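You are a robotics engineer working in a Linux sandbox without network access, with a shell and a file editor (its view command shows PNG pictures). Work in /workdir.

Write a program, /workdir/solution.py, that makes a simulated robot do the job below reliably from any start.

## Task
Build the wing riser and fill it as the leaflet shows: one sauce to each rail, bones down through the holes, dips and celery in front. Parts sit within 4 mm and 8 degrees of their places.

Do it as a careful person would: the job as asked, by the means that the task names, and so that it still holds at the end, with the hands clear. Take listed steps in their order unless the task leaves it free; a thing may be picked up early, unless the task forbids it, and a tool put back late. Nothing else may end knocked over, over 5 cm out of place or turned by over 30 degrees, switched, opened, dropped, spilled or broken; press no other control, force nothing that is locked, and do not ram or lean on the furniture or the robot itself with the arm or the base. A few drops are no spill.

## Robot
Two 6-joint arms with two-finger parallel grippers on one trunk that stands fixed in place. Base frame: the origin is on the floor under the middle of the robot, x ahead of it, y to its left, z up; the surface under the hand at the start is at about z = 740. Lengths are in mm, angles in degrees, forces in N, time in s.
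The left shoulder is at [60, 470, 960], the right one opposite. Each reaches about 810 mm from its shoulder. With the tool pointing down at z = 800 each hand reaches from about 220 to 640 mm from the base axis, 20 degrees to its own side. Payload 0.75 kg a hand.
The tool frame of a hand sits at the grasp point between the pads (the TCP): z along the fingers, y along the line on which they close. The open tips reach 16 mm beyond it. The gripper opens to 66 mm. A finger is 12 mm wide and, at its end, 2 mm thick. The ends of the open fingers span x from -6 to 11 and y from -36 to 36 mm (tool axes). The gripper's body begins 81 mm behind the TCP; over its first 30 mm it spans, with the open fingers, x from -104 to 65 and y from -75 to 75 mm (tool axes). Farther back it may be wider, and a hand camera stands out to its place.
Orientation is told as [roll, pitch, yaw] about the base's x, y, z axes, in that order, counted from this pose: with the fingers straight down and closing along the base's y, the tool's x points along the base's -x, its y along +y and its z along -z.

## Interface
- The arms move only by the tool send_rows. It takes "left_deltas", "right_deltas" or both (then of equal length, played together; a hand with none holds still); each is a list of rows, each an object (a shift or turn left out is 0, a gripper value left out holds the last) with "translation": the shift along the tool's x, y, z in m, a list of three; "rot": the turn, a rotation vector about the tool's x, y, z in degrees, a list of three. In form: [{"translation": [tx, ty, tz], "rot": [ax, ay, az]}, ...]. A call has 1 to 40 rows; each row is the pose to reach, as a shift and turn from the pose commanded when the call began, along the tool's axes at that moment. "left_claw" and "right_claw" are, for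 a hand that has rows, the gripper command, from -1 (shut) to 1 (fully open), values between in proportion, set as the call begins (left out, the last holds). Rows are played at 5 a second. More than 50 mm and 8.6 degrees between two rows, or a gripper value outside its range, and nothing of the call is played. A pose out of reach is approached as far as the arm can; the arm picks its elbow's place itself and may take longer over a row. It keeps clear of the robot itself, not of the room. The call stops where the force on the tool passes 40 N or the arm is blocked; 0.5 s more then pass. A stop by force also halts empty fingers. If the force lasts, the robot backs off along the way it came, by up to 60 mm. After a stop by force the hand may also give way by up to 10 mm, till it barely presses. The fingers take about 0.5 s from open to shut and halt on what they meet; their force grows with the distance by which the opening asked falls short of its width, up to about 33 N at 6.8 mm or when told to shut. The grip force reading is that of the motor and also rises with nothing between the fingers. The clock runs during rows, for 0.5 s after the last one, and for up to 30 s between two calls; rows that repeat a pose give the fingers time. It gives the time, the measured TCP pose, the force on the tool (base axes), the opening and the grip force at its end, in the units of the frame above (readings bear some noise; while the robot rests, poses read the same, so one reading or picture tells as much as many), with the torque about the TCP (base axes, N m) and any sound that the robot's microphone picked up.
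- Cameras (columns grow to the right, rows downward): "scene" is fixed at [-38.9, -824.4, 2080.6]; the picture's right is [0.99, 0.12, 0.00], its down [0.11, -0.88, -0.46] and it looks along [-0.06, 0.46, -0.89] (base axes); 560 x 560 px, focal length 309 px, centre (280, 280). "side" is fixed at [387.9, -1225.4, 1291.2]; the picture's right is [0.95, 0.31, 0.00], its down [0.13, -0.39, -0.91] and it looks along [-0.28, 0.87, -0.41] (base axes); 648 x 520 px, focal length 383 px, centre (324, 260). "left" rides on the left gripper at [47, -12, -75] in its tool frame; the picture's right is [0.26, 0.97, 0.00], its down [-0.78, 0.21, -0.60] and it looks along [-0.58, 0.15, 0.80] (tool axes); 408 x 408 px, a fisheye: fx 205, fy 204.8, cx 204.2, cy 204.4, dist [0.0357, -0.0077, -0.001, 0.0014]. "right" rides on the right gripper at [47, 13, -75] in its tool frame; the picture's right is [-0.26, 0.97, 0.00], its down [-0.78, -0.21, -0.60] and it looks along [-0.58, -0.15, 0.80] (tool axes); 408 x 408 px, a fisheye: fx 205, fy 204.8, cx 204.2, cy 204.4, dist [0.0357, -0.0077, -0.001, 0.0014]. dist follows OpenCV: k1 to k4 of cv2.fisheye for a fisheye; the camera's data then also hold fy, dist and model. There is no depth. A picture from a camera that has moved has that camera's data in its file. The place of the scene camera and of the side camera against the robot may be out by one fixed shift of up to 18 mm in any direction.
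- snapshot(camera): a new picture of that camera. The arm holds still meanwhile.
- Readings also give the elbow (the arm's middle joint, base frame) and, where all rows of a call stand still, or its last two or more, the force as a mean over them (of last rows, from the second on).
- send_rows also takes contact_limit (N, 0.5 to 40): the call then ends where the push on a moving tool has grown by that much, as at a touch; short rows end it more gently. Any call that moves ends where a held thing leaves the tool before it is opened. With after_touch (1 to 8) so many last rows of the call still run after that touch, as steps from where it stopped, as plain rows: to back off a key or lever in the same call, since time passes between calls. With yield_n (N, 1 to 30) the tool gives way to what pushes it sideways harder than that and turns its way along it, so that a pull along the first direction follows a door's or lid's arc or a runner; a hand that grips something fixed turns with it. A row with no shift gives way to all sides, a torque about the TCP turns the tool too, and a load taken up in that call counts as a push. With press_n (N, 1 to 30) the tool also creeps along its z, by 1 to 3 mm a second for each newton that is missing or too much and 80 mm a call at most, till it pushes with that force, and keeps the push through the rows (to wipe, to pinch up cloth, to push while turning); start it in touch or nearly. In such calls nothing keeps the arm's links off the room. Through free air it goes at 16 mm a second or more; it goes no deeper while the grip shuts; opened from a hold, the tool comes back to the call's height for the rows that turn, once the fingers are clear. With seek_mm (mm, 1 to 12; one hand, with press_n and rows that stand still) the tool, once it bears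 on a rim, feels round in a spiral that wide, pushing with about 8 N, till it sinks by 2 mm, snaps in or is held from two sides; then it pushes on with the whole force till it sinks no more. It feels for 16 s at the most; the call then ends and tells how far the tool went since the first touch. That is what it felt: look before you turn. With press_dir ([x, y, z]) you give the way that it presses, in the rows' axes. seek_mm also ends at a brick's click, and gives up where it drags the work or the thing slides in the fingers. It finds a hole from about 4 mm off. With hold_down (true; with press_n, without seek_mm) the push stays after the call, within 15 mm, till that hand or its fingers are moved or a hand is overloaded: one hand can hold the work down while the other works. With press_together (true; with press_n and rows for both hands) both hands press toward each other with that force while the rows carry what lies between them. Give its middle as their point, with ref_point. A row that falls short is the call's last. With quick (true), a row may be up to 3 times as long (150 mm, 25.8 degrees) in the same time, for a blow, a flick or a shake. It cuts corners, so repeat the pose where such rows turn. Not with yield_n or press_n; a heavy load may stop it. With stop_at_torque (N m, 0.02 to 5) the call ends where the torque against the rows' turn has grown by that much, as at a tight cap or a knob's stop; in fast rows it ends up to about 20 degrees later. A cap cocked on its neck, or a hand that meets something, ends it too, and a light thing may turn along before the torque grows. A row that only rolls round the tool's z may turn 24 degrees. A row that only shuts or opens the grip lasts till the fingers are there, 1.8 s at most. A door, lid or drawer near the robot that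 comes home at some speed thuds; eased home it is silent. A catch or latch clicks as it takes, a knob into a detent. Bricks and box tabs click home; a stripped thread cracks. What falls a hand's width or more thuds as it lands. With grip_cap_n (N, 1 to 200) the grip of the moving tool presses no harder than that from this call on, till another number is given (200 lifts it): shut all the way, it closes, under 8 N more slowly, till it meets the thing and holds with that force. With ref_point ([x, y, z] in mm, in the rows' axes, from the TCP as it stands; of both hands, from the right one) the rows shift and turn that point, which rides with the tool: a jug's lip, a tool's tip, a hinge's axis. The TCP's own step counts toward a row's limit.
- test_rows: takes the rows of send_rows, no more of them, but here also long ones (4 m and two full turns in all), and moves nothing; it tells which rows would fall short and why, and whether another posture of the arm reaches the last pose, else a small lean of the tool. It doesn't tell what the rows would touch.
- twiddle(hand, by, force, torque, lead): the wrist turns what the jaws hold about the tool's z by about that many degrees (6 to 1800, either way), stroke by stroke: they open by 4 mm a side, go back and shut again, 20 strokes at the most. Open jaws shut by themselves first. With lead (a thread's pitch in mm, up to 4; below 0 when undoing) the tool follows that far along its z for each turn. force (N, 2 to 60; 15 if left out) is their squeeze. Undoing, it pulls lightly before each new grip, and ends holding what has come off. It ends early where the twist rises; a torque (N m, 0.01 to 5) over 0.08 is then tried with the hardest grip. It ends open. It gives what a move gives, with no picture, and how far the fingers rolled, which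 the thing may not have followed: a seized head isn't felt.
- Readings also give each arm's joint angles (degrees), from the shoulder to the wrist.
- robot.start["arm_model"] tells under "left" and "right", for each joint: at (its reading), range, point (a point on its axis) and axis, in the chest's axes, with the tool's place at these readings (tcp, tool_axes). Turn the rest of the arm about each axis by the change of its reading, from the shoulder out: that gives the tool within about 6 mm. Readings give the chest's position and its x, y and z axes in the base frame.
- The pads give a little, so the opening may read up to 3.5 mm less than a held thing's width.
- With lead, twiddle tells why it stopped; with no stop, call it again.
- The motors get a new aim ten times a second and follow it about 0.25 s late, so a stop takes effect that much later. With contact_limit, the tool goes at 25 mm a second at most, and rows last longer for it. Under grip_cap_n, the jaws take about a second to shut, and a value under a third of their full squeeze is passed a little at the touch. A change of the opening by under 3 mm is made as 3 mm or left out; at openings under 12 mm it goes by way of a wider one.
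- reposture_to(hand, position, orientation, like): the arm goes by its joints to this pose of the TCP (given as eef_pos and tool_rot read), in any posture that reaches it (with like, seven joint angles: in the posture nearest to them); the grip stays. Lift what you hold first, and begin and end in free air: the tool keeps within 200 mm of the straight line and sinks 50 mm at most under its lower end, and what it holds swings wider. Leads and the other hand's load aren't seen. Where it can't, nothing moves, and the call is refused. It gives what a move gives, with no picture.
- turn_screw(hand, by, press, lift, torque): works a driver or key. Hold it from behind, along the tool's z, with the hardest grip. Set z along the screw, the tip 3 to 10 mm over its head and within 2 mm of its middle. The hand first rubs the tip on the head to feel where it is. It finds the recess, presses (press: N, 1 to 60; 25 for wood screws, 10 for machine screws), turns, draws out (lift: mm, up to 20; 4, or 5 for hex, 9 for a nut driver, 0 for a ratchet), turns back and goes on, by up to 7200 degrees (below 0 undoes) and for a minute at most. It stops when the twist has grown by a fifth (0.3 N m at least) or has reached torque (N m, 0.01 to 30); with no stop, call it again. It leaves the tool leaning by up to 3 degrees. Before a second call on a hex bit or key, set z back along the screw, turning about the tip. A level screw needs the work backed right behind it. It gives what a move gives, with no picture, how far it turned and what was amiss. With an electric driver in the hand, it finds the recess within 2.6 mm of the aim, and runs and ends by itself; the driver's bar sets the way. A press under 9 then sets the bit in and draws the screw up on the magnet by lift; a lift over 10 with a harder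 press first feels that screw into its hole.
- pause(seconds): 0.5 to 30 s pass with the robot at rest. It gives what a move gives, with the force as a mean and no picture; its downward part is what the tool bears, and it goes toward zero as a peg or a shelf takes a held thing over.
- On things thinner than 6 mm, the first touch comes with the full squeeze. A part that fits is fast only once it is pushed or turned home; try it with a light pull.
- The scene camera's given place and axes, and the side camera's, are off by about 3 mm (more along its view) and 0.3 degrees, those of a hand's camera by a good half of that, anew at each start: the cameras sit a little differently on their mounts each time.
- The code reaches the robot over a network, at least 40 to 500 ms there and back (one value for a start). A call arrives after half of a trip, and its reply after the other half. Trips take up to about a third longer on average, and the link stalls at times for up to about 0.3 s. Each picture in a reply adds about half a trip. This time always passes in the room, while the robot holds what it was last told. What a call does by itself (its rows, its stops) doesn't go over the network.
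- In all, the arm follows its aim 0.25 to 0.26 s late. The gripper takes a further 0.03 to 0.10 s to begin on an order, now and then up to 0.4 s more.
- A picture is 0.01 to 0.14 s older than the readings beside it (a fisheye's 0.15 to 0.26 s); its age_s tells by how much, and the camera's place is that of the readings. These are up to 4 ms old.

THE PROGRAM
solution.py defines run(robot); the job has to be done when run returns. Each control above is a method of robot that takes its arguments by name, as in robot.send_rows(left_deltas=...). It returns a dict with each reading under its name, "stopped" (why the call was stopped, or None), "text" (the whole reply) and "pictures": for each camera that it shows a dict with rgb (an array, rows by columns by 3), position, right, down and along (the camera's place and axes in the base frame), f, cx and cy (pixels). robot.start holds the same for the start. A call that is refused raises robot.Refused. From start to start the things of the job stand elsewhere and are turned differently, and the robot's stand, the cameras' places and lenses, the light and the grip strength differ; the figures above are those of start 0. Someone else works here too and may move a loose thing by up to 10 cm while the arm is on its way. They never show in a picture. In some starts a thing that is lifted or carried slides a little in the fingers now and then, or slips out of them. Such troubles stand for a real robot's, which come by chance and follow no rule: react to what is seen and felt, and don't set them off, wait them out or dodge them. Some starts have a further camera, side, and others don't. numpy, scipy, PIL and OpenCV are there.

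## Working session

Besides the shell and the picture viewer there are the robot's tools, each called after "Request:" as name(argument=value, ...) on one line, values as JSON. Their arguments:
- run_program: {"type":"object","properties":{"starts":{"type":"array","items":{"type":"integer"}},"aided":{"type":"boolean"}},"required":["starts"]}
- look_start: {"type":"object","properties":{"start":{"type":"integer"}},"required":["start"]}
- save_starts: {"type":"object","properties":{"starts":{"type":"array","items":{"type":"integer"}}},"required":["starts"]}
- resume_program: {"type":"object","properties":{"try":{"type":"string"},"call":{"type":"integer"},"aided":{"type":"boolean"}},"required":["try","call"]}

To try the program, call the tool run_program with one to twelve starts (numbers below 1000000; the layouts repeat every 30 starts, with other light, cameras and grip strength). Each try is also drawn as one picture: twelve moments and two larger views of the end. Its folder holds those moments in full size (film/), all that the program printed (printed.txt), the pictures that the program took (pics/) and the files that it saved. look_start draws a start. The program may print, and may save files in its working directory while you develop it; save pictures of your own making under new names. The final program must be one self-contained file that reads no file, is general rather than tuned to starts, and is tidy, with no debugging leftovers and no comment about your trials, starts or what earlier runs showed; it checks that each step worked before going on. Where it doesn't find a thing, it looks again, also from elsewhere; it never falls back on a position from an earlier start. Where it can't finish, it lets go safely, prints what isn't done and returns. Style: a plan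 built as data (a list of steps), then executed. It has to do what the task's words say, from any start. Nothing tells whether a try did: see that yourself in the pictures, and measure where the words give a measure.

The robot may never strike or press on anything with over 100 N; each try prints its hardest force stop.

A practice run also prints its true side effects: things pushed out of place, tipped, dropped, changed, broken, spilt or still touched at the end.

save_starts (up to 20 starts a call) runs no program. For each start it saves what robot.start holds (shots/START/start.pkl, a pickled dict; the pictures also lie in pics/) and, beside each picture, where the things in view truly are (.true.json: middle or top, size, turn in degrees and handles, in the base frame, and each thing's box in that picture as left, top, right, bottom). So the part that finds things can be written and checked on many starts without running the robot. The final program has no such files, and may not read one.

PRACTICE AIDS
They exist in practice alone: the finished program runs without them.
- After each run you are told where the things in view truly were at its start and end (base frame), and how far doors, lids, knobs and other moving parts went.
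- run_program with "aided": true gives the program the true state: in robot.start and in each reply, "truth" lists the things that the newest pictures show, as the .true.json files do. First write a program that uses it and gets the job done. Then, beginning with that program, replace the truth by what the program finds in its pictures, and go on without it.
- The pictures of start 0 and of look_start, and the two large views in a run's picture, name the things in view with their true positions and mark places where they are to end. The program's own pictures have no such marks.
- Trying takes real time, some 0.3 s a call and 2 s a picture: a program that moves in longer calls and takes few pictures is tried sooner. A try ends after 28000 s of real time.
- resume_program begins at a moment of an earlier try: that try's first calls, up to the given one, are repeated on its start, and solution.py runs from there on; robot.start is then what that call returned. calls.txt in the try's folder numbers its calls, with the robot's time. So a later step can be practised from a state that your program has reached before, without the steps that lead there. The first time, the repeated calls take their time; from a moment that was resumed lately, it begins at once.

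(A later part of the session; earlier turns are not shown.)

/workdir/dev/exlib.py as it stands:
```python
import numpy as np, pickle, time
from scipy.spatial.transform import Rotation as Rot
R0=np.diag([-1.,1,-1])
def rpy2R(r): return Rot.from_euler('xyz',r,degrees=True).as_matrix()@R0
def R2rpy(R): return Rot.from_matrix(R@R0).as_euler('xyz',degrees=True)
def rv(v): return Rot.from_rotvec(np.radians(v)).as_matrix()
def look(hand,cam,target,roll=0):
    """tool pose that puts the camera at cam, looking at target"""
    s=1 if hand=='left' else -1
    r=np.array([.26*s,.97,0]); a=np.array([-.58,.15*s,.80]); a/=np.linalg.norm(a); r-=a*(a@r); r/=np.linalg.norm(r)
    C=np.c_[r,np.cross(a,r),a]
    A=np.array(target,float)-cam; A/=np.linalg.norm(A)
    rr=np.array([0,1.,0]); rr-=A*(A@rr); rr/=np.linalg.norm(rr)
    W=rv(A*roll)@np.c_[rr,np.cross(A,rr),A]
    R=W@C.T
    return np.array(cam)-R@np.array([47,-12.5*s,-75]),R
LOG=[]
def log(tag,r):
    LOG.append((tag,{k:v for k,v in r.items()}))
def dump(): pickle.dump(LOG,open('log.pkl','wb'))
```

View /tmp/v.png

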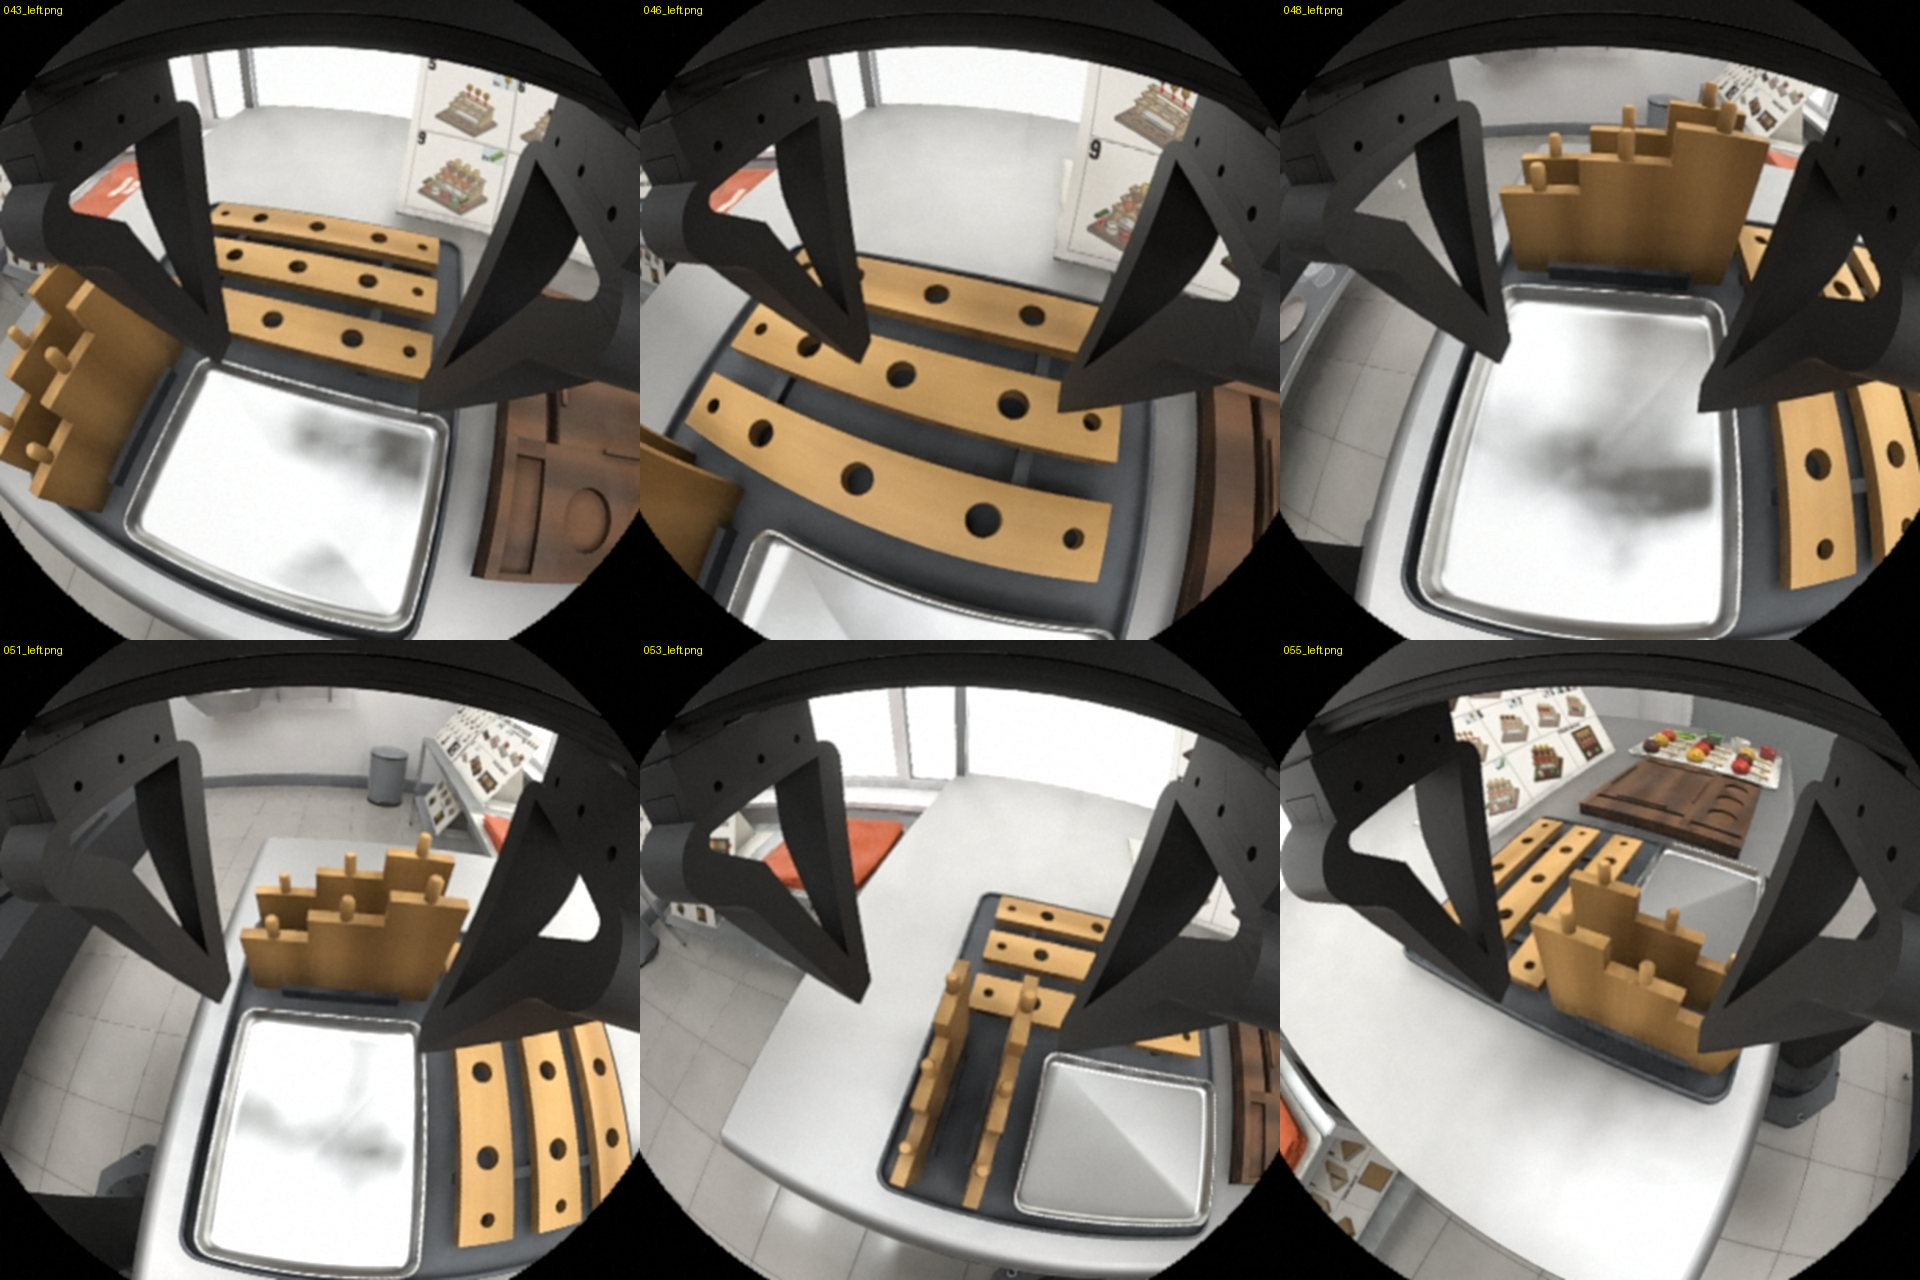

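```bash
cd /workdir/dev; python3 - <<'EOF'
import pickle,numpy as np
from exlib import *
L=pickle.load(open('../runs/004_start0/log.pkl','rb'))
print([k for k in L[1][1]], L[1][1]['text'][:600])
np.set_printoptions(precision=3,suppress=True,linewidth=160)
for s in [0,1,2,3,5,11,12,15]:
    st=pickle.load(open(f'../shots/{s}/start.pkl','rb'))
    for h in ['left','right']:
        m=st['arm_model'][h]; P=np.array(m['point']); q=np.array(m['at']); A=np.array(m['axis'])
        up=P[3]-P[1]; fo=P[5]-P[3]; tl=np.array(m['tcp'])-P[5]
        ang=lambda v: np.degrees(np.arctan2(np.hypot(v[0],v[1]),v[2]))
        p=st['pictures'][h]; R=np.array(m['tool_axes']).T
        tcp=np.array(m['tcp'])+[0,0,960]
        print(s,h,P[1],np.linalg.norm(up).round(2),np.linalg.norm(fo).round(2),np.linalg.norm(tl).round(2),(ang(up)-q[1]).round(2),(ang(fo)-q[1]-q[3]).round(2),st['chest position'],R.T@(p['position']-tcp),R.T@p['along'],p['f'],p['cx'],p['cy'],p['dist'],p['rgb'].shape[:2])
EOF
```

```text
['stopped', 'text', 'taken', 'truth', 'pictures'] taken
0 left [ 60. 470.   0.] 305.9 299.95 199.75 11.24 0.0 [-0.1, 0.1, 960.0] [ 46.982 -12.076 -75.288] [-0.578  0.153  0.802] 205.0 204.2 204.4 [ 0.036 -0.008 -0.001  0.001] (408, 408)
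0 right [  60. -470.    0.] 305.84 300.04 199.75 11.23 -0.0 [-0.1, 0.1, 960.0] [ 47.341  12.616 -75.207] [-0.578 -0.153  0.801] 205.0 204.2 204.4 [ 0.036 -0.008 -0.001  0.001] (408, 408)
1 left [ 60. 470.   0.] 305.84 300.03 199.74 11.22 -0.01 [0.1, 0.0, 960.1] [ 47.757 -12.293 -75.13 ] [-0.577  0.153  0.802] 205.0 204.2 204.4 [ 0.036 -0.008 -0.001  0.001] (408, 408)
1 right [  60. -470.    0.] 305.85 299.93 199.75 11.24 -0.01 [0.1, 0.0, 960.1] [ 47.461  12.372 -74.931] [-0.577 -0.153  0.802] 205.0 204.2 204.4 [ 0.036 -0.008 -0.001  0.001] (408, 408)
2 left [ 60. 470.   0.] 305.84 300.06 199.74 11.22 0.0 [-0.1, 0.0, 960.2] [ 46.259 -12.756 -75.107] [-0.578  0.153  0.802] 205.0 204.2 204.4 [ 0.036 -0.008 -0.001  0.001] (408, 408)
2 right [  60. -470.    0.] 305.82 300.02 199.76 11.22 0.0 [-0.1, 0.0, 960.2] [ 46.865  13.164 -74.771] [-0.578 -0.153  0.802] 205.0 204.2 204.4 [ 0.036 -0.008 -0.001  0.001] (408, 408)
3 left [ 60. 470.   0.] 305.84 299.94 199.74 11.25 0.0 [-0.0, -0.2, 960.1] [ 47.34  -12.011 -75.429] [-0.576  0.153  0.803] 205.0 204.2 204.4 [ 0.036 -0.008 -0.001  0.001] (408, 408)
3 right [  60. -470.    0.] 305.84 299.96 199.75 11.24 -0.01 [-0.0, -0.2, 960.1] [ 47.779  12.533 -75.096] [-0.576 -0.153  0.803] 205.0 204.2 204.4 [ 0.036 -0.008 -0.001  0.001] (408, 408)
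5 left [ 60. 470.   0.] 305.87 300.09 199.75 11.21 0.0 [0.0, 0.2, 960.1] [ 46.83  -12.845 -75.26 ] [-0.577  0.154  0.802] 205.0 204.2 204.4 [ 0.036 -0.008 -0.001  0.001] (408, 408)
5 right [  60. -470.    0.] 305.87 300.03 199.68 11.23 0.02 [0.0, 0.2, 960.1] [ 46.81   12.833 -74.774] [-0.578 -0.152  0.802] 205.0 204.2 204.4 [ 0.036 -0.008 -0.001  0.001] (408, 408)
11 left [ 60. 470.   0.] 305.87 300.0 199.73 11.22 0.01 [-0.0, -0.0, 960.0] [ 47.243 -11.947 -75.076] [-0.577  0.153  0.802] 205.0 204.2 204.4 [ 0.036 -0.008 -0.001  0.001] (408, 408)
11 right [  60. -470.    0.] 305.85 300.0 199.76 11.24 -0.0 [-0.0, -0.0, 960.0] [ 47.412  12.75  -74.916] [-0.577 -0.152  0.802] 205.0 204.2 204.4 [ 0.036 -0.008 -0.001  0.001] (408, 408)
12 left [ 60. 470.   0.] 305.89 300.02 199.75 11.22 0.0 [-0.0, -0.1, 960.1] [ 46.83  -12.954 -75.175] [-0.576  0.153  0.803] 205.0 204.2 204.4 [ 0.036 -0.008 -0.001  0.001] (408, 408)
12 right [  60. -470.    0.] 305.86 299.97 199.65 11.24 0.0 [-0.0, -0.1, 960.1] [ 46.856  12.833 -74.856] [-0.576 -0.153  0.803] 205.0 204.2 204.4 [ 0.036 -0.008 -0.001  0.001] (408, 408)
15 left [ 60. 470.   0.] 305.85 299.94 199.74 11.24 0.01 [0.1, -0.2, 960.0] [ 47.482 -12.547 -75.197] [-0.576  0.153  0.803] 205.0 204.2 204.4 [ 0.036 -0.008 -0.001  0.001] (408, 408)
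15 right [  60. -470.    0.] 305.83 299.99 199.78 11.23 -0.0 [0.1, -0.2, 960.0] [ 46.939  11.998 -74.953] [-0.577 -0.152  0.803] 205.0 204.2 204.4 [ 0.036 -0.008 -0.001  0.001] (408, 408)
```

```bash
cd /workdir/dev; cat >> exlib.py <<'EOF'
SG={'left':-1,'right':1}
def Rz(a): c,s=np.cos(np.radians(a)),np.sin(np.radians(a)); return np.array([[c,-s,0],[s,c,0],[0,0,1]])
def Ry(a): c,s=np.cos(np.radians(a)),np.sin(np.radians(a)); return np.array([[c,0,s],[0,1,0],[-s,0,c]])
def Rx(a): c,s=np.cos(np.radians(a)),np.sin(np.radians(a)); return np.array([[1,0,0],[0,c,-s],[0,s,c]])
UP,FO,TL,OFF=305.85,300.,199.75,11.23
def fk(h,q):
    s=SG[h]; A=Rz(s*q[0]); F=A@Ry(q[1]+q[2])
    R=F@Rz(s*q[3])@Ry(q[4])@Rz(s*q[5])
    return np.array([60,-470.*s,960])+A@Ry(q[1]+OFF)[:,2]*UP+F[:,2]*FO+R[:,2]*TL,R
def ik(h,p,R,like=None):
    s=SG[h]; w=np.array(p)-R[:,2]*TL-np.array([60,-470.*s,960]); d=np.linalg.norm(w)
    if d>UP+FO: return None
    az=np.degrees(np.arctan2(w[1],w[0])); el=np.degrees(np.arccos(w[2]/d))
    a=np.degrees(np.arccos((UP**2+d*d-FO**2)/(2*UP*d))); b=np.degrees(np.arccos((FO**2+d*d-UP**2)/(2*FO*d)))
    q1=el-a-OFF; q2=el+b-q1
    M=(Rz(az)@Ry(q1+q2)).T@R
    q4=np.degrees(np.arccos(np.clip(M[2,2],-1,1))); q3=np.degrees(np.arctan2(M[1,2],M[0,2])); q5=np.degrees(np.arctan2(M[2,1],-M[2,0]))
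    wrap=lambda x:(x+180)%360-180
    c=[np.array([s*az,q1,q2,s*q3,q4,s*q5]),np.array([s*az,q1,q2,wrap(s*q3+180),-q4,wrap(s*q5+180)])]
    if like is None: return c[0]
    return min(c,key=lambda x:np.abs(x-like).sum())
def meas(r,h):
    p=np.array(r[h+'_eef_pos']); R=rpy2R(r[h+'_tool_rot']); j=np.array(r[h+'_joint angles'])[[0,1,3,4,5,6]]
    return p,R,ik(h,p,R,j),j
def row(p0,R0_,p,R):
    return {'translation':(R0_.T@(p-p0)/1000).tolist(),'rot':np.degrees(Rot.from_matrix(R0_.T@R).as_rotvec()).tolist()}
np.set_printoptions(precision=2,suppress=True,linewidth=160)
EOF
cat > ex2.py <<'EOF'
def run(robot):
    h='right'; out=[]
    for p,rpy in [([500,-100,900],[25,-15,0])]:
        r=robot.reposture_to(hand=h,position=p,orientation=rpy)
        j=meas(r,h)[3]
        cp,cR=np.array(p,float),rpy2R(rpy); qc=ik(h,cp,cR,j); q0=qc.copy()
        print('q0',q0,meas(r,h)[2]-qc,j-qc)
        def go(q,n=1,hold=0):
            nonlocal cp,cR,qc
            rows=[row(cp,cR,*fk(h,qc+(q-qc)*min(1,(i+1)/n))) for i in range(n+hold)]
            r=robot.send_rows(right_deltas=rows); cp,cR=fk(h,q); qc=q.copy()
            m=meas(r,h); out.append((q,m[2],r['time'],r[h+'_ft_force'],r[h+'_ft_torque']))
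            print(q-q0,m[2]-q0,m[2]-q,r[h+'_ft_force'],r['stopped'] or '')
        st=np.array([.25,.4,.4,.5,.5,.5])
        go(q0,1,3); go(q0,1,3)
        for k in list(range(1,10))+list(range(8,-10,-1))+list(range(-8,1)):
            go(q0+st*k)
        for k in [8,0,-8,0]: go(q0+st*k,2)
        for k in [8,0,-8,0]: go(q0+st*k,10)
        for k in [8,0,-8,0]: go(q0+st*k,2,4)
    pickle.dump(out,open('log.pkl','wb'))
    for p,rpy in [([560,-150,900],[0,0,0]),([570,-150,900],[0,0,0]),([650,-470,800],[0,0,0]),([660,-470,800],[0,0,0])]:
        print(p,ik(h,p,rpy2R(rpy)),robot.test_rows(right_deltas=[row(cp,cR,np.array(p),rpy2R(rpy))])['text'])
EOF
cat exlib.py ex2.py > ../solution.py
```

```text
(no output)
```

Request:
run_program(starts=[0])

```text
start 0: the program ran to its end; ended at 61 s after 55 calls; force stops 0; side effects: none; picture: runs/005_start0/film.png
truly, at the start (base frame, mm): wing riser board middle [499.0, 7.0, 752.0], turned -93.0 degrees; drip pan middle [415.0, 268.0, 752.0], turned -90.0 degrees; stepped side middle [419.0, 427.0, 802.0], turned -90.0 degrees; stepped side middle [419.0, 383.0, 802.0], turned -90.0 degrees; wing rail middle [520.0, 315.0, 757.0], turned -90.0 degrees; buffalo chicken lollipop middle [501.0, -248.0, 760.0], turned -92.0 degrees; buffalo chicken lollipop middle [599.0, -312.0, 760.0], turned -92.0 degrees; buffalo chicken lollipop middle [404.0, -184.0, 760.0], turned -92.0 degrees; wing rail middle [576.0, 315.0, 757.0], turned -90.0 degrees; barbecue chicken lollipop middle [603.0, -192.0, 760.0], turned -92.0 degrees; barbecue chicken lollipop middle [401.0, -244.0, 760.0], turned -92.0 degrees; barbecue chicken lollipop middle [499.0, -308.0, 760.0], turned -92.0 degrees; wing rail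 middle [632.0, 315.0, 757.0], turned -90.0 degrees; lemon chicken lollipop middle [399.0, -304.0, 760.0], turned -92.0 degrees; lemon chicken lollipop middle [503.0, -188.0, 760.0], turned -92.0 degrees; lemon chicken lollipop middle [601.0, -251.0, 760.0], turned -92.0 degrees
truly, at the end (base frame, mm): wing riser board middle [499.0, 7.0, 752.0], turned -93.0 degrees; drip pan middle [415.0, 268.0, 752.0], turned -90.0 degrees; stepped side middle [419.0, 427.0, 802.0], turned -90.0 degrees; stepped side middle [419.0, 383.0, 802.0], turned -90.0 degrees; wing rail middle [520.0, 315.0, 757.0], turned -90.0 degrees; buffalo chicken lollipop middle [501.0, -248.0, 760.0], turned -92.0 degrees; buffalo chicken lollipop middle [599.0, -312.0, 760.0], turned -92.0 degrees; buffalo chicken lollipop middle [404.0, -184.0, 760.0], turned -92.0 degrees; wing rail middle [576.0, 315.0, 757.0], turned -90.0 degrees; barbecue chicken lollipop middle [603.0, -192.0, 760.0], turned -92.0 degrees; barbecue chicken lollipop middle [401.0, -244.0, 760.0], turned -92.0 degrees; barbecue chicken lollipop middle [499.0, -308.0, 760.0], turned -92.0 degrees; wing rail middle [632.0, 315.0, 757.0], turned -90.0 degrees; lemon chicken lollipop middle [399.0, -304.0, 760.0], turned -92.0 degrees; lemon chicken lollipop middle [503.0, -188.0, 760.0], turned -92.0 degrees; lemon chicken lollipop middle [601.0, -251.0, 760.0], turned -92.0 degrees
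-0.18  0.52  0.04 -0.5   0.29  0.06] [1.1, -0.2, 0.3] 
[-0.5 -0.8 -0.8 -1.  -1.  -1. ] [-0.68 -0.41 -0.47 -1.22 -1.17 -1.26] [-0.18  0.39  0.33 -0.22 -0.17 -0.26] [-0.2, 0.2, 1.5] 
[-0.25 -0.4  -0.4  -0.5  -0.5  -0.5 ] [-0.52  0.14 -0.41 -0.67 -0.46 -1.02] [-0.27  0.54 -0.01 -0.17  0.04 -0.52] [1.2, 0.8, 1.6] 
[0. 0. 0. 0. 0. 0.] [-0.23  0.5   0.18 -0.31 -0.16 -0.11] [-0.23  0.5   0.18 -0.31 -0.16 -0.11] [1.1, 0.3, 1.3] 
[2.  3.2 3.2 4.  4.  4. ] [1.88 3.68 3.54 3.93 3.59 3.54] [-0.12  0.48  0.34 -0.07 -0.41 -0.46] [0.4, -0.5, 0.3] 
[0. 0. 0. 0. 0. 0.] [-0.16  1.95  1.07  0.09  0.45  0.3 ] [-0.16  1.95  1.07  0.09  0.45  0.3 ] [-0.2, -0.1, -1.8] 
[-2.  -3.2 -3.2 -4.  -4.  -4. ] [-1.79 -1.08 -2.01 -3.69 -3.83 -3.44] [0.21 2.12 1.19 0.31 0.17 0.56] [-0.7, 0.9, -2.4] 
[0. 0. 0. 0. 0. 0.] [-0.29  0.59  0.26 -0.15 -0.39 -0.67] [-0.29  0.59  0.26 -0.15 -0.39 -0.67] [0.6, -0.5, 0.8] 
[2.  3.2 3.2 4.  4.  4. ] [1.75 3.6  3.68 3.99 3.6  3.58] [-0.25  0.4   0.48 -0.01 -0.4  -0.42] [-0.8, 0.7, 0.6] 
[0. 0. 0. 0. 0. 0.] [ 0.24  2.05  0.95 -0.03  0.3   0.32] [ 0.24  2.05  0.95 -0.03  0.3   0.32] [0.6, -0.1, -3.3] 
[-2.  -3.2 -3.2 -4.  -4.  -4. ] [-1.59 -1.24 -1.96 -4.14 -4.21 -3.33] [ 0.41  1.96  1.24 -0.14 -0.21  0.67] [1.7, 0.4, -1.7] 
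[0. 0. 0. 0. 0. 0.] [-0.03  0.35  0.3  -0.78  0.02  0.46] [-0.03  0.35  0.3  -0.78  0.02  0.46] [1.0, -0.1, 1.7] 
[2.  3.2 3.2 4.  4.  4. ] [1.98 3.75 3.33 3.58 3.75 4.  ] [-0.02  0.55  0.13 -0.42 -0.25  0.  ] [0.9, 0.4, 1.7] 
[0. 0. 0. 0. 0. 0.] [ 0.14  1.77  1.26  0.25  0.03 -0.28] [ 0.14  1.77  1.26  0.25  0.03 -0.28] [1.4, 0.4, -1.6] 
[-2.  -3.2 -3.2 -4.  -4.  -4. ] [-1.84 -1.4  -1.95 -4.13 -3.6  -3.56] [ 0.16  1.8   1.25 -0.13  0.4   0.44] [0.7, 0.4, -1.5] 
[0. 0. 0. 0. 0. 0.] [ 0.05  0.56 -0.05 -0.61  0.03 -0.01] [ 0.05  0.56 -0.05 -0.61  0.03 -0.01] [0.9, 0.8, 0.7] 
[560, -150, 900] None right hand would fall short: row 1 (row 1: the arm is stretched; short by 4.0 mm and 1.0 degrees; no clear posture reaches the last pose from here; it does with the tool turned by [11.0, -11.0, 0.0] degrees about the base axes)
[570, -150, 900] None right hand would fall short: row 1 (row 1: joint 2 at its end (1 is at the shoulder); short by 9.0 mm and 3.0 degrees; no clear posture reaches the last pose from here; it does with the tool turned by [21.0, -21.0, 0.0] degrees about the base axes)
[650, -470, 800] [ 0.   62.47 36.36  0.   81.16  0.  ] every row is in reach
[660, -470, 800] [ 0.   68.03 25.26  0.   86.71  0.  ] every row is in reach
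```

```bash
cd /workdir; head -40 runs/005_start0/printed.txt
```

```text
q0 [35.99 31.35 80.23 17.36 43.16 22.6 ] [ 0.2   0.54  0.21 -0.27  0.41  0.24] [ 0.21  0.65  0.07 -0.26  0.54  0.1 ]
[0. 0. 0. 0. 0. 0.] [ 0.17  0.66  0.16 -0.18  0.43  0.17] [ 0.17  0.66  0.16 -0.18  0.43  0.17] [-0.9, 0.1, 1.6] 
[0. 0. 0. 0. 0. 0.] [ 0.16  0.67  0.2  -0.15  0.38  0.14] [ 0.16  0.67  0.2  -0.15  0.38  0.14] [-0.9, -0.2, 1.3] 
[0.25 0.4  0.4  0.5  0.5  0.5 ] [0.18 0.99 0.48 0.   0.47 0.52] [-0.07  0.59  0.08 -0.5  -0.03  0.02] [0.4, -0.8, 1.2] 
[0.5 0.8 0.8 1.  1.  1. ] [0.29 1.34 0.88 0.55 0.98 0.94] [-0.21  0.54  0.08 -0.45 -0.02 -0.06] [1.1, 1.0, 1.2] 
[0.75 1.2  1.2  1.5  1.5  1.5 ] [0.57 1.77 1.08 1.   1.63 1.2 ] [-0.18  0.57 -0.12 -0.5   0.13 -0.3 ] [0.3, -0.5, 0.7] 
[1.  1.6 1.6 2.  2.  2. ] [0.86 2.12 1.51 1.49 2.03 1.9 ] [-0.14  0.52 -0.09 -0.51  0.03 -0.1 ] [0.6, -0.2, 0.8] 
[1.25 2.   2.   2.5  2.5  2.5 ] [0.98 2.59 1.93 2.05 2.49 2.4 ] [-0.27  0.59 -0.07 -0.45 -0.01 -0.1 ] [1.4, 0.3, 1.8] 
[1.5 2.4 2.4 3.  3.  3. ] [1.31 2.84 2.68 2.59 2.73 2.95] [-0.19  0.44  0.28 -0.41 -0.27 -0.05] [1.1, -0.1, 1.9] 
[1.75 2.8  2.8  3.5  3.5  3.5 ] [1.37 3.59 2.74 3.23 3.71 2.94] [-0.38  0.79 -0.06 -0.27  0.21 -0.56] [-1.3, -0.9, 1.3] 
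[2.  3.2 3.2 4.  4.  4. ] [1.7  3.84 3.01 3.66 4.16 3.69] [-0.3   0.64 -0.19 -0.34  0.16 -0.31] [1.3, 0.7, 1.4] 
[2.25 3.6  3.6  4.5  4.5  4.5 ] [1.95 3.98 3.97 4.37 4.13 3.9 ] [-0.3   0.38  0.37 -0.13 -0.37 -0.6 ] [0.8, -0.1, 1.1] 
[2.  3.2 3.2 4.  4.  4. ] [2.02 4.04 3.94 3.81 4.37 4.15] [ 0.02  0.84  0.74 -0.19  0.37  0.15] [-3.1, -3.0, -0.7] 
[1.75 2.8  2.8  3.5  3.5  3.5 ] [1.99 4.05 3.62 3.32 3.86 3.99] [ 0.24  1.25  0.82 -0.18  0.36  0.49] [-1.3, -0.4, -0.5] 
[1.5 2.4 2.4 3.  3.  3. ] [1.93 4.04 3.52 2.58 3.11 3.75] [ 0.43  1.64  1.12 -0.42  0.11  0.75] [-1.5, -0.1, -2.2] 
[1.25 2.   2.   2.5  2.5  2.5 ] [1.63 3.92 3.31 2.13 2.4  3.21] [ 0.38  1.92  1.31 -0.37 -0.1   0.71] [-0.6, 0.6, -2.1] 
[1.  1.6 1.6 2.  2.  2. ] [1.08 3.62 2.67 2.23 2.24 1.91] [ 0.08  2.02  1.07  0.23  0.24 -0.09] [0.3, 0.3, -2.0] 
[0.75 1.2  1.2  1.5  1.5  1.5 ] [1.07 3.26 2.29 1.56 1.56 1.97] [0.32 2.06 1.09 0.06 0.06 0.47] [-0.8, -0.2, -1.1] 
[0.5 0.8 0.8 1.  1.  1. ] [0.69 2.92 1.73 1.08 1.32 1.14] [0.19 2.12 0.93 0.08 0.32 0.14] [-0.3, -0.3, -2.3] 
[0.25 0.4  0.4  0.5  0.5  0.5 ] [0.61 2.66 1.18 0.18 0.74 1.19] [ 0.36  2.26  0.78 -0.32  0.24  0.69] [0.2, 1.1, -2.4] 
[0. 0. 0. 0. 0. 0.] [ 0.36  2.08  1.01 -0.18  0.34  0.78] [ 0.36  2.08  1.01 -0.18  0.34  0.78] [-1.0, -0.5, -3.8] 
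[-0.25 -0.4  -0.4  -0.5  -0.5  -0.5 ] [ 0.14  1.67  0.83 -0.53 -0.55 -0.2 ] [ 0.39  2.07  1.23 -0.03 -0.05  0.3 ] [-0.8, -0.1, -2.9] 
[-0.5 -0.8 -0.8 -1.  -1.  -1. ] [-0.15  1.14  0.44 -1.01 -1.03 -0.66] [ 0.35  1.94  1.24 -0.01 -0.03  0.34] [-0.5, 0.8, -1.4] 
[-0.75 -1.2  -1.2  -1.5  -1.5  -1.5 ] [-0.45  0.86 -0.06 -1.53 -1.32 -1.  ] [ 0.3   2.06  1.14 -0.03  0.18  0.5 ] [-0.4, 0.5, -3.1] 
[-1.  -1.6 -1.6 -2.  -2.  -2. ] [-0.86  0.22 -0.14 -1.59 -1.97 -2.3 ] [ 0.14  1.82  1.46  0.41  0.03 -0.3 ] [-0.6, 0.4, -2.3] 
[-1.25 -2.   -2.   -2.5  -2.5  -2.5 ] [-1.08 -0.3  -0.34 -1.95 -2.6  -2.71] [ 0.17  1.7   1.66  0.55 -0.1  -0.21] [-0.6, -0.3, -2.2] 
[-1.5 -2.4 -2.4 -3.  -3.  -3. ] [-1.14 -0.5  -1.03 -3.32 -2.81 -2.65] [ 0.36  1.9   1.37 -0.32  0.19  0.35] [0.5, 0.3, -1.6] 
[-1.75 -2.8  -2.8  -3.5  -3.5  -3.5 ] [-1.36 -0.9  -1.39 -3.65 -3.41 -3.08] [ 0.39  1.9   1.41 -0.15  0.09  0.42] [-0.7, 0.0, -2.3] 
[-2.  -3.2 -3.2 -4.  -4.  -4. ] [-1.73 -1.27 -1.81 -3.74 -4.07 -3.85] [ 0.27  1.93  1.39  0.26 -0.07  0.15] [0.3, 1.5, -2.1] 
[-2.25 -3.6  -3.6  -4.5  -4.5  -4.5 ] [-1.9  -1.63 -2.49 -4.78 -4.16 -3.9 ] [ 0.35  1.97  1.11 -0.28  0.34  0.6 ] [-0.2, 0.2, -2.1] 
[-2.  -3.2 -3.2 -4.  -4.  -4. ] [-1.87 -1.68 -2.5  -4.27 -3.73 -3.85] [ 0.13  1.52  0.7  -0.27  0.27  0.15] [1.8, 0.7, -1.3] 
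[-1.75 -2.8  -2.8  -3.5  -3.5  -3.5 ] [-1.92 -1.66 -2.52 -3.44 -3.5  -3.67] [-0.17  1.14  0.28  0.06 -0.   -0.17] [2.5, 0.7, 0.1] 
[-1.5 -2.4 -2.4 -3.  -3.  -3. ] [-1.81 -1.66 -1.9  -2.9  -3.35 -3.5 ] [-0.31  0.74  0.5   0.1  -0.35 -0.5 ] [2.2, 1.6, 1.3] 
[-1.25 -2.   -2.   -2.5  -2.5  -2.5 ] [-1.42 -1.65 -1.63 -2.95 -2.51 -2.63] [-0.17  0.35  0.37 -0.45 -0.01 -0.13] [0.7, 0.3, 1.6] 
[-1.  -1.6 -1.6 -2.  -2.  -2. ] [-1.09 -1.2  -1.18 -2.47 -2.13 -1.72] [-0.09  0.4   0.42 -0.47 -0.13  0.28] [0.6, -1.3, 1.2] 
[-0.75 -1.2  -1.2  -1.5  -1.5  -1.5 ] [-0.93 -0.68 -1.16 -2.   -1.21 -1.44] [-0.18  0.52  0.04 -0.5   0.29  0.06] [1.1, -0.2, 0.3] 
[-0.5 -0.8 -0.8 -1.  -1.  -1. ] [-0.68 -0.41 -0.47 -1.22 -1.17 -1.26] [-0.18  0.39  0.33 -0.22 -0.17 -0.26] [-0.2, 0.2, 1.5] 
[-0.25 -0.4  -0.4  -0.5  -0.5  -0.5 ] [-0.52  0.14 -0.41 -0.67 -0.46 -1.02] [-0.27  0.54 -0.01 -0.17  0.04 -0.52] [1.2, 0.8, 1.6] 
[0. 0. 0. 0. 0. 0.] [-0.23  0.5   0.18 -0.31 -0.16 -0.11] [-0.23  0.5   0.18 -0.31 -0.16 -0.11] [1.1, 0.3, 1.3] 
[2.  3.2 3.2 4.  4.  4. ] [1.88 3.68 3.54 3.93 3.59 3.54] [-0.12  0.48  0.34 -0.07 -0.41 -0.46] [0.4, -0.5, 0.3] 
```

```bash
cd /workdir/dev; cat > v0.py <<'EOF'
import numpy as np, cv2, pickle
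from exlib import *
from scipy.ndimage import map_coordinates
from scipy.optimize import least_squares
def T(R=np.eye(3),p=(0,0,0)):
    M=np.eye(4); M[:3,:3]=R; M[:3,3]=p; return M
def inv(M): return T(M[:3,:3].T,-M[:3,:3].T@M[:3,3])
def tf(M,P): return np.asarray(P,float)@M[:3,:3].T+M[:3,3]
def camT(p):
    U,_,V=np.linalg.svd(np.c_[p['right'],p['down'],p['along']]); return T(U@V,p['position'])
K=np.array([0.0357,-0.0077,-0.001,0.0014])
def proj(P):
    r=np.hypot(P[...,0],P[...,1])+1e-9; th=np.arctan2(r,P[...,2]); t2=th*th
    d=th*(1+t2*(K[0]+t2*(K[1]+t2*(K[2]+t2*K[3]))))/r
    return np.stack([205*d*P[...,0]+204.2,204.8*d*P[...,1]+204.4],-1)
def unproj(uv):
    uv=np.asarray(uv,float); x=(uv[...,0]-204.2)/205; y=(uv[...,1]-204.4)/204.8; d=np.hypot(x,y)+1e-12; th=d.copy()
    for i in range(6):
        t2=th*th; th=d/(1+t2*(K[0]+t2*(K[1]+t2*(K[2]+t2*K[3]))))
    return np.stack([np.sin(th)*x/d,np.sin(th)*y/d,np.cos(th)],-1)
def rectify(img,M,x0,x1,y0,y1,s=4,z=0):
    """M: object in camera. picture up = +X, left = +Y"""
    X,Y=np.meshgrid(np.arange(x1,x0,-1/s),np.arange(y1,y0,-1/s),indexing='ij')
    uv=proj(tf(M,np.stack([X,Y,X*0+z],-1))).astype(np.float32)
    return cv2.remap(img,uv[...,0],uv[...,1],cv2.INTER_CUBIC)
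def grid(im,x0,x1,y0,y1,s,step=10):
    im=im.copy()
    for x in range(int(np.ceil(x0/step))*step,int(x1),step):
        v=int(round((x1-x)*s)); cv2.line(im,(0,v),(12,v),(0,255,0),1); cv2.putText(im,str(x),(12,v+4),0,.35,(0,255,255),1)
        for y in range(int(np.ceil(y0/step))*step,int(y1),step): cv2.circle(im,(int(round((y1-y)*s)),v),0,(0,255,0),-1)
    for y in range(int(np.ceil(y0/step))*step,int(y1),step):
        u=int(round((y1-y)*s)); cv2.line(im,(u,0),(u,12),(0,255,0),1); cv2.putText(im,str(y),(u-10,24),0,.35,(0,255,255),1)
    return im
def save(im,f='/tmp/v.png'): cv2.imwrite(f,im[...,::-1])
def pnp(M,P,uv):
    f=lambda x:(proj(tf(M@T(rv(x[:3]),x[3:]),P))-uv).ravel()
    r=least_squares(f,np.zeros(6)); return M@T(rv(r.x[:3]),r.x[3:]),np.abs(r.fun).max()
EOF
cat > ex3.py <<'EOF'
def run(robot):
    log('start',robot.start)
    def go(h,p,rpy):
        try:
            r=robot.reposture_to(hand=h,position=list(map(float,p)),orientation=list(map(float,rpy)))
        except robot.Refused as e:
            print('refused',h,p,rpy); return
        s=robot.snapshot(camera=h); LOG.append((h,{**r,**s,'cmd':(p,rpy)}))
    rng=np.random.default_rng(1)
    tr={t['name']:t for t in robot.start['truth']} if isinstance(robot.start['truth'],list) else {t['name']:t for t in robot.start['truth']['things']}
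    B=np.array(tr['wing riser board']['centre'])+[0,0,12]
    for h in ['right','left']:
        o='left' if h=='right' else 'right'
        robot.reposture_to(hand=o,position=[330,-470*SG[o],1000],orientation=[0,0,0])
        n=0
        while n<26:
            d=rng.uniform(170,300); az=rng.uniform(-180,180); el=rng.uniform(0,50)
            cam=B+d*(Rz(az)@Ry(el))[:,2]
            p,R=look(h,cam,B+rng.normal(0,15,3),rng.uniform(-100,100))
            q=ik(h,p,R)
            if q is None or q[1]>62 or p[2]<835 or abs(q[5])>160 or abs(q[3])>120 or q[4]>115 or q[4]<15 or p[0]>620 or R[2,2]>-.4: continue
            if (p+R@[-104,0,-81])[2]<840 or (p+R@[65,0,-81])[2]<840 or (p+R@[-104,0,-81])[0]>680: continue
            go(h,p,R2rpy(R)); n+=1
    dump()
EOF
cat exlib.py ex3.py > ../solution.py
```

```text
(no output)
```

Request:
run_program(starts=[0,3,10,27], aided=true)

```text
start 0: the program ran to its end; ended at 112 s after 106 calls; force stops 0; side effects: none; picture: runs/006_start0/film.png
truly, at the start (base frame, mm): wing riser board middle [499.0, 7.0, 752.0], turned -93.0 degrees; drip pan middle [415.0, 268.0, 752.0], turned -90.0 degrees; stepped side middle [419.0, 427.0, 802.0], turned -90.0 degrees; stepped side middle [419.0, 383.0, 802.0], turned -90.0 degrees; wing rail middle [520.0, 315.0, 757.0], turned -90.0 degrees; buffalo chicken lollipop middle [501.0, -248.0, 760.0], turned -92.0 degrees; buffalo chicken lollipop middle [599.0, -312.0, 760.0], turned -92.0 degrees; buffalo chicken lollipop middle [404.0, -184.0, 760.0], turned -92.0 degrees; wing rail middle [576.0, 315.0, 757.0], turned -90.0 degrees; barbecue chicken lollipop middle [603.0, -192.0, 760.0], turned -92.0 degrees; barbecue chicken lollipop middle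 [401.0, -244.0, 760.0], turned -92.0 degrees; barbecue chicken lollipop middle [499.0, -308.0, 760.0], turned -92.0 degrees; wing rail middle [632.0, 315.0, 757.0], turned -90.0 degrees; lemon chicken lollipop middle [399.0, -304.0, 760.0], turned -92.0 degrees; lemon chicken lollipop middle [503.0, -188.0, 760.0], turned -92.0 degrees; lemon chicken lollipop middle [601.0, -251.0, 760.0], turned -92.0 degrees
truly, at the end (base frame, mm): wing riser board middle [499.0, 7.0, 752.0], turned -93.0 degrees; drip pan middle [415.0, 268.0, 752.0], turned -90.0 degrees; stepped side middle [419.0, 427.0, 802.0], turned -90.0 degrees; stepped side middle [419.0, 383.0, 802.0], turned -90.0 degrees; wing rail middle [520.0, 315.0, 757.0], turned -90.0 degrees; buffalo chicken lollipop middle [501.0, -248.0, 760.0], turned -92.0 degrees; buffalo chicken lollipop middle [599.0, -312.0, 760.0], turned -92.0 degrees; buffalo chicken lollipop middle [404.0, -184.0, 760.0], turned -92.0 degrees; wing rail middle [576.0, 315.0, 757.0], turned -90.0 degrees; barbecue chicken lollipop middle [603.0, -192.0, 760.0], turned -92.0 degrees; barbecue chicken lollipop middle [401.0, -244.0, 760.0], turned -92.0 degrees; barbecue chicken lollipop middle [499.0, -308.0, 760.0], turned -92.0 degrees; wing rail middle [632.0, 315.0, 757.0], turned -90.0 degrees; lemon chicken lollipop middle [399.0, -304.0, 760.0], turned -92.0 degrees; lemon chicken lollipop middle [503.0, -188.0, 760.0], turned -92.0 degrees; lemon chicken lollipop middle [601.0, -251.0, 760.0], turned -92.0 degrees

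start 3: the program ran to its end; ended at 101 s after 106 calls; force stops 0; side effects: none; picture: runs/006_start3/film.png
truly, at the start (base frame, mm): wing riser board middle [516.0, -4.0, 752.0], turned -90.0 degrees; drip pan middle [415.0, 268.0, 752.0], turned -90.0 degrees; stepped side middle [419.0, 427.0, 802.0], turned -90.0 degrees; stepped side middle [419.0, 383.0, 802.0], turned -90.0 degrees; wing rail middle [520.0, 315.0, 757.0], turned -90.0 degrees; buffalo chicken lollipop middle [505.0, -251.0, 760.0], turned -91.0 degrees; buffalo chicken lollipop middle [603.0, -313.0, 760.0], turned -91.0 degrees; buffalo chicken lollipop middle [406.0, -189.0, 760.0], turned -91.0 degrees; wing rail middle [576.0, 315.0, 757.0], turned -90.0 degrees; barbecue chicken lollipop middle [606.0, -193.0, 760.0], turned -91.0 degrees; barbecue chicken lollipop middle [404.0, -248.0, 760.0], turned -91.0 degrees; barbecue chicken lollipop middle [503.0, -311.0, 760.0], turned -91.0 degrees; wing rail middle [632.0, 315.0, 757.0], turned -90.0 degrees; lemon chicken lollipop middle [403.0, -308.0, 760.0], turned -91.0 degrees; lemon chicken lollipop middle [506.0, -191.0, 760.0], turned -91.0 degrees; lemon chicken lollipop middle [604.0, -253.0, 760.0], turned -91.0 degrees
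truly, at the end (base frame, mm): wing riser board middle [516.0, -4.0, 752.0], turned -90.0 degrees; drip pan middle [415.0, 268.0, 752.0], turned -90.0 degrees; stepped side middle [419.0, 427.0, 802.0], turned -90.0 degrees; stepped side middle [419.0, 383.0, 802.0], turned -90.0 degrees; wing rail middle [520.0, 315.0, 757.0], turned -90.0 degrees; buffalo chicken lollipop middle [505.0, -251.0, 760.0], turned -91.0 degrees; buffalo chicken lollipop middle [603.0, -313.0, 760.0], turned -91.0 degrees; buffalo chicken lollipop middle [406.0, -189.0, 760.0], turned -91.0 degrees; wing rail middle [576.0, 315.0, 757.0], turned -90.0 degrees; barbecue chicken lollipop middle [606.0, -193.0, 760.0], turned -91.0 degrees; barbecue chicken lollipop middle [404.0, -248.0, 760.0], turned -91.0 degrees; barbecue chicken lollipop middle [503.0, -311.0, 760.0], turned -91.0 degrees; wing rail middle [632.0, 315.0, 757.0], turned -90.0 degrees; lemon chicken lollipop middle [403.0, -308.0, 760.0], turned -91.0 degrees; lemon chicken lollipop middle [506.0, -191.0, 760.0], turned -91.0 degrees; lemon chicken lollipop middle [604.0, -253.0, 760.0], turned -91.0 degrees

start 10: the program ran to its end; ended at 116 s after 106 calls; force stops 0; side effects: none; picture: runs/006_start10/film.png
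truly, at the start (base frame, mm): wing riser board middle [512.0, 10.0, 752.0], turned -90.0 degrees; drip pan middle [415.0, 268.0, 752.0], turned -90.0 degrees; stepped side middle [419.0, 427.0, 802.0], turned -90.0 degrees; stepped side middle [419.0, 383.0, 802.0], turned -90.0 degrees; wing rail middle [520.0, 315.0, 757.0], turned -90.0 degrees; buffalo chicken lollipop middle [492.0, -238.0, 760.0], turned -90.0 degrees; buffalo chicken lollipop middle [592.0, -299.0, 760.0], turned -90.0 degrees; buffalo chicken lollipop middle [393.0, -178.0, 760.0], turned -90.0 degrees; wing rail middle [576.0, 315.0, 757.0], turned -90.0 degrees; barbecue chicken lollipop middle [593.0, -179.0, 760.0], turned -90.0 degrees; barbecue chicken lollipop middle [392.0, -237.0, 760.0], turned -90.0 degrees; barbecue chicken lollipop middle [492.0, -298.0, 760.0], turned -90.0 degrees; wing rail middle [632.0, 315.0, 757.0], turned -90.0 degrees; lemon chicken lollipop middle [392.0, -297.0, 760.0], turned -90.0 degrees; lemon chicken lollipop middle [493.0, -178.0, 760.0], turned -90.0 degrees; lemon chicken lollipop middle [592.0, -239.0, 760.0], turned -90.0 degrees
truly, at the end (base frame, mm): wing riser board middle [512.0, 10.0, 752.0], turned -90.0 degrees; drip pan middle [415.0, 268.0, 752.0], turned -90.0 degrees; stepped side middle [419.0, 427.0, 802.0], turned -90.0 degrees; stepped side middle [419.0, 383.0, 802.0], turned -90.0 degrees; wing rail middle [520.0, 315.0, 757.0], turned -90.0 degrees; buffalo chicken lollipop middle [492.0, -238.0, 760.0], turned -90.0 degrees; buffalo chicken lollipop middle [592.0, -299.0, 760.0], turned -90.0 degrees; buffalo chicken lollipop middle [393.0, -178.0, 760.0], turned -90.0 degrees; wing rail middle [576.0, 315.0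, 757.0], turned -90.0 degrees; barbecue chicken lollipop middle [593.0, -179.0, 760.0], turned -90.0 degrees; barbecue chicken lollipop middle [392.0, -237.0, 760.0], turned -90.0 degrees; barbecue chicken lollipop middle [492.0, -298.0, 760.0], turned -90.0 degrees; wing rail middle [632.0, 315.0, 757.0], turned -90.0 degrees; lemon chicken lollipop middle [392.0, -297.0, 760.0], turned -90.0 degrees; lemon chicken lollipop middle [493.0, -178.0, 760.0], turned -90.0 degrees; lemon chicken lollipop middle [592.0, -239.0, 760.0], turned -90.0 degrees

start 27: the program ran to its end; ended at 98 s after 106 calls; force stops 0; side effects: none; picture: runs/006_start27/film.png
truly, at the start (base frame, mm): wing riser board middle [502.0, 6.0, 752.0], turned -89.0 degrees; drip pan middle [415.0, 268.0, 752.0], turned -90.0 degrees; stepped side middle [419.0, 427.0, 802.0], turned -90.0 degrees; stepped side middle [419.0, 383.0, 802.0], turned -90.0 degrees; wing rail middle [520.0, 315.0, 757.0], turned -90.0 degrees; buffalo chicken lollipop middle [511.0, -261.0, 760.0], turned -91.0 degrees; buffalo chicken lollipop middle [610.0, -323.0, 760.0], turned -91.0 degrees; buffalo chicken lollipop middle [413.0, -199.0, 760.0], turned -91.0 degrees; wing rail middle [576.0, 315.0, 757.0], turned -90.0 degrees; barbecue chicken lollipop middle [612.0, -203.0, 760.0], turned -91.0 degrees; barbecue chicken lollipop middle [411.0, -259.0, 760.0], turned -91.0 degrees; barbecue chicken lollipop middle [510.0, -320.0, 760.0], turned -91.0 degrees; wing rail middle [632.0, 315.0, 757.0], turned -90.0 degrees; lemon chicken lollipop middle [410.0, -319.0, 760.0], turned -91.0 degrees; lemon chicken lollipop middle [512.0, -200.0, 760.0], turned -91.0 degrees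; lemon chicken lollipop middle [611.0, -262.0, 760.0], turned -91.0 degrees
truly, at the end (base frame, mm): wing riser board middle [502.0, 6.0, 752.0], turned -89.0 degrees; drip pan middle [415.0, 268.0, 752.0], turned -90.0 degrees; stepped side middle [419.0, 427.0, 802.0], turned -90.0 degrees; stepped side middle [419.0, 383.0, 802.0], turned -90.0 degrees; wing rail middle [520.0, 315.0, 757.0], turned -90.0 degrees; buffalo chicken lollipop middle [511.0, -261.0, 760.0], turned -91.0 degrees; buffalo chicken lollipop middle [610.0, -323.0, 760.0], turned -91.0 degrees; buffalo chicken lollipop middle [413.0, -199.0, 760.0], turned -91.0 degrees; wing rail middle [576.0, 315.0, 757.0], turned -90.0 degrees; barbecue chicken lollipop middle [612.0, -203.0, 760.0], turned -91.0 degrees; barbecue chicken lollipop middle [411.0, -259.0, 760.0], turned -91.0 degrees; barbecue chicken lollipop middle [510.0, -320.0, 760.0], turned -91.0 degrees; wing rail middle [632.0, 315.0, 757.0], turned -90.0 degrees; lemon chicken lollipop middle [410.0, -319.0, 760.0], turned -91.0 degrees; lemon chicken lollipop middle [512.0, -200.0, 760.0], turned -91.0 degrees; lemon chicken lollipop middle [611.0, -262.0, 760.0], turned -91.0 degrees
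```

```bash
ls /workdir/runs
```

```text
003_start4
004_start0
005_start0
006_start0
006_start10
006_start27
006_start3
```

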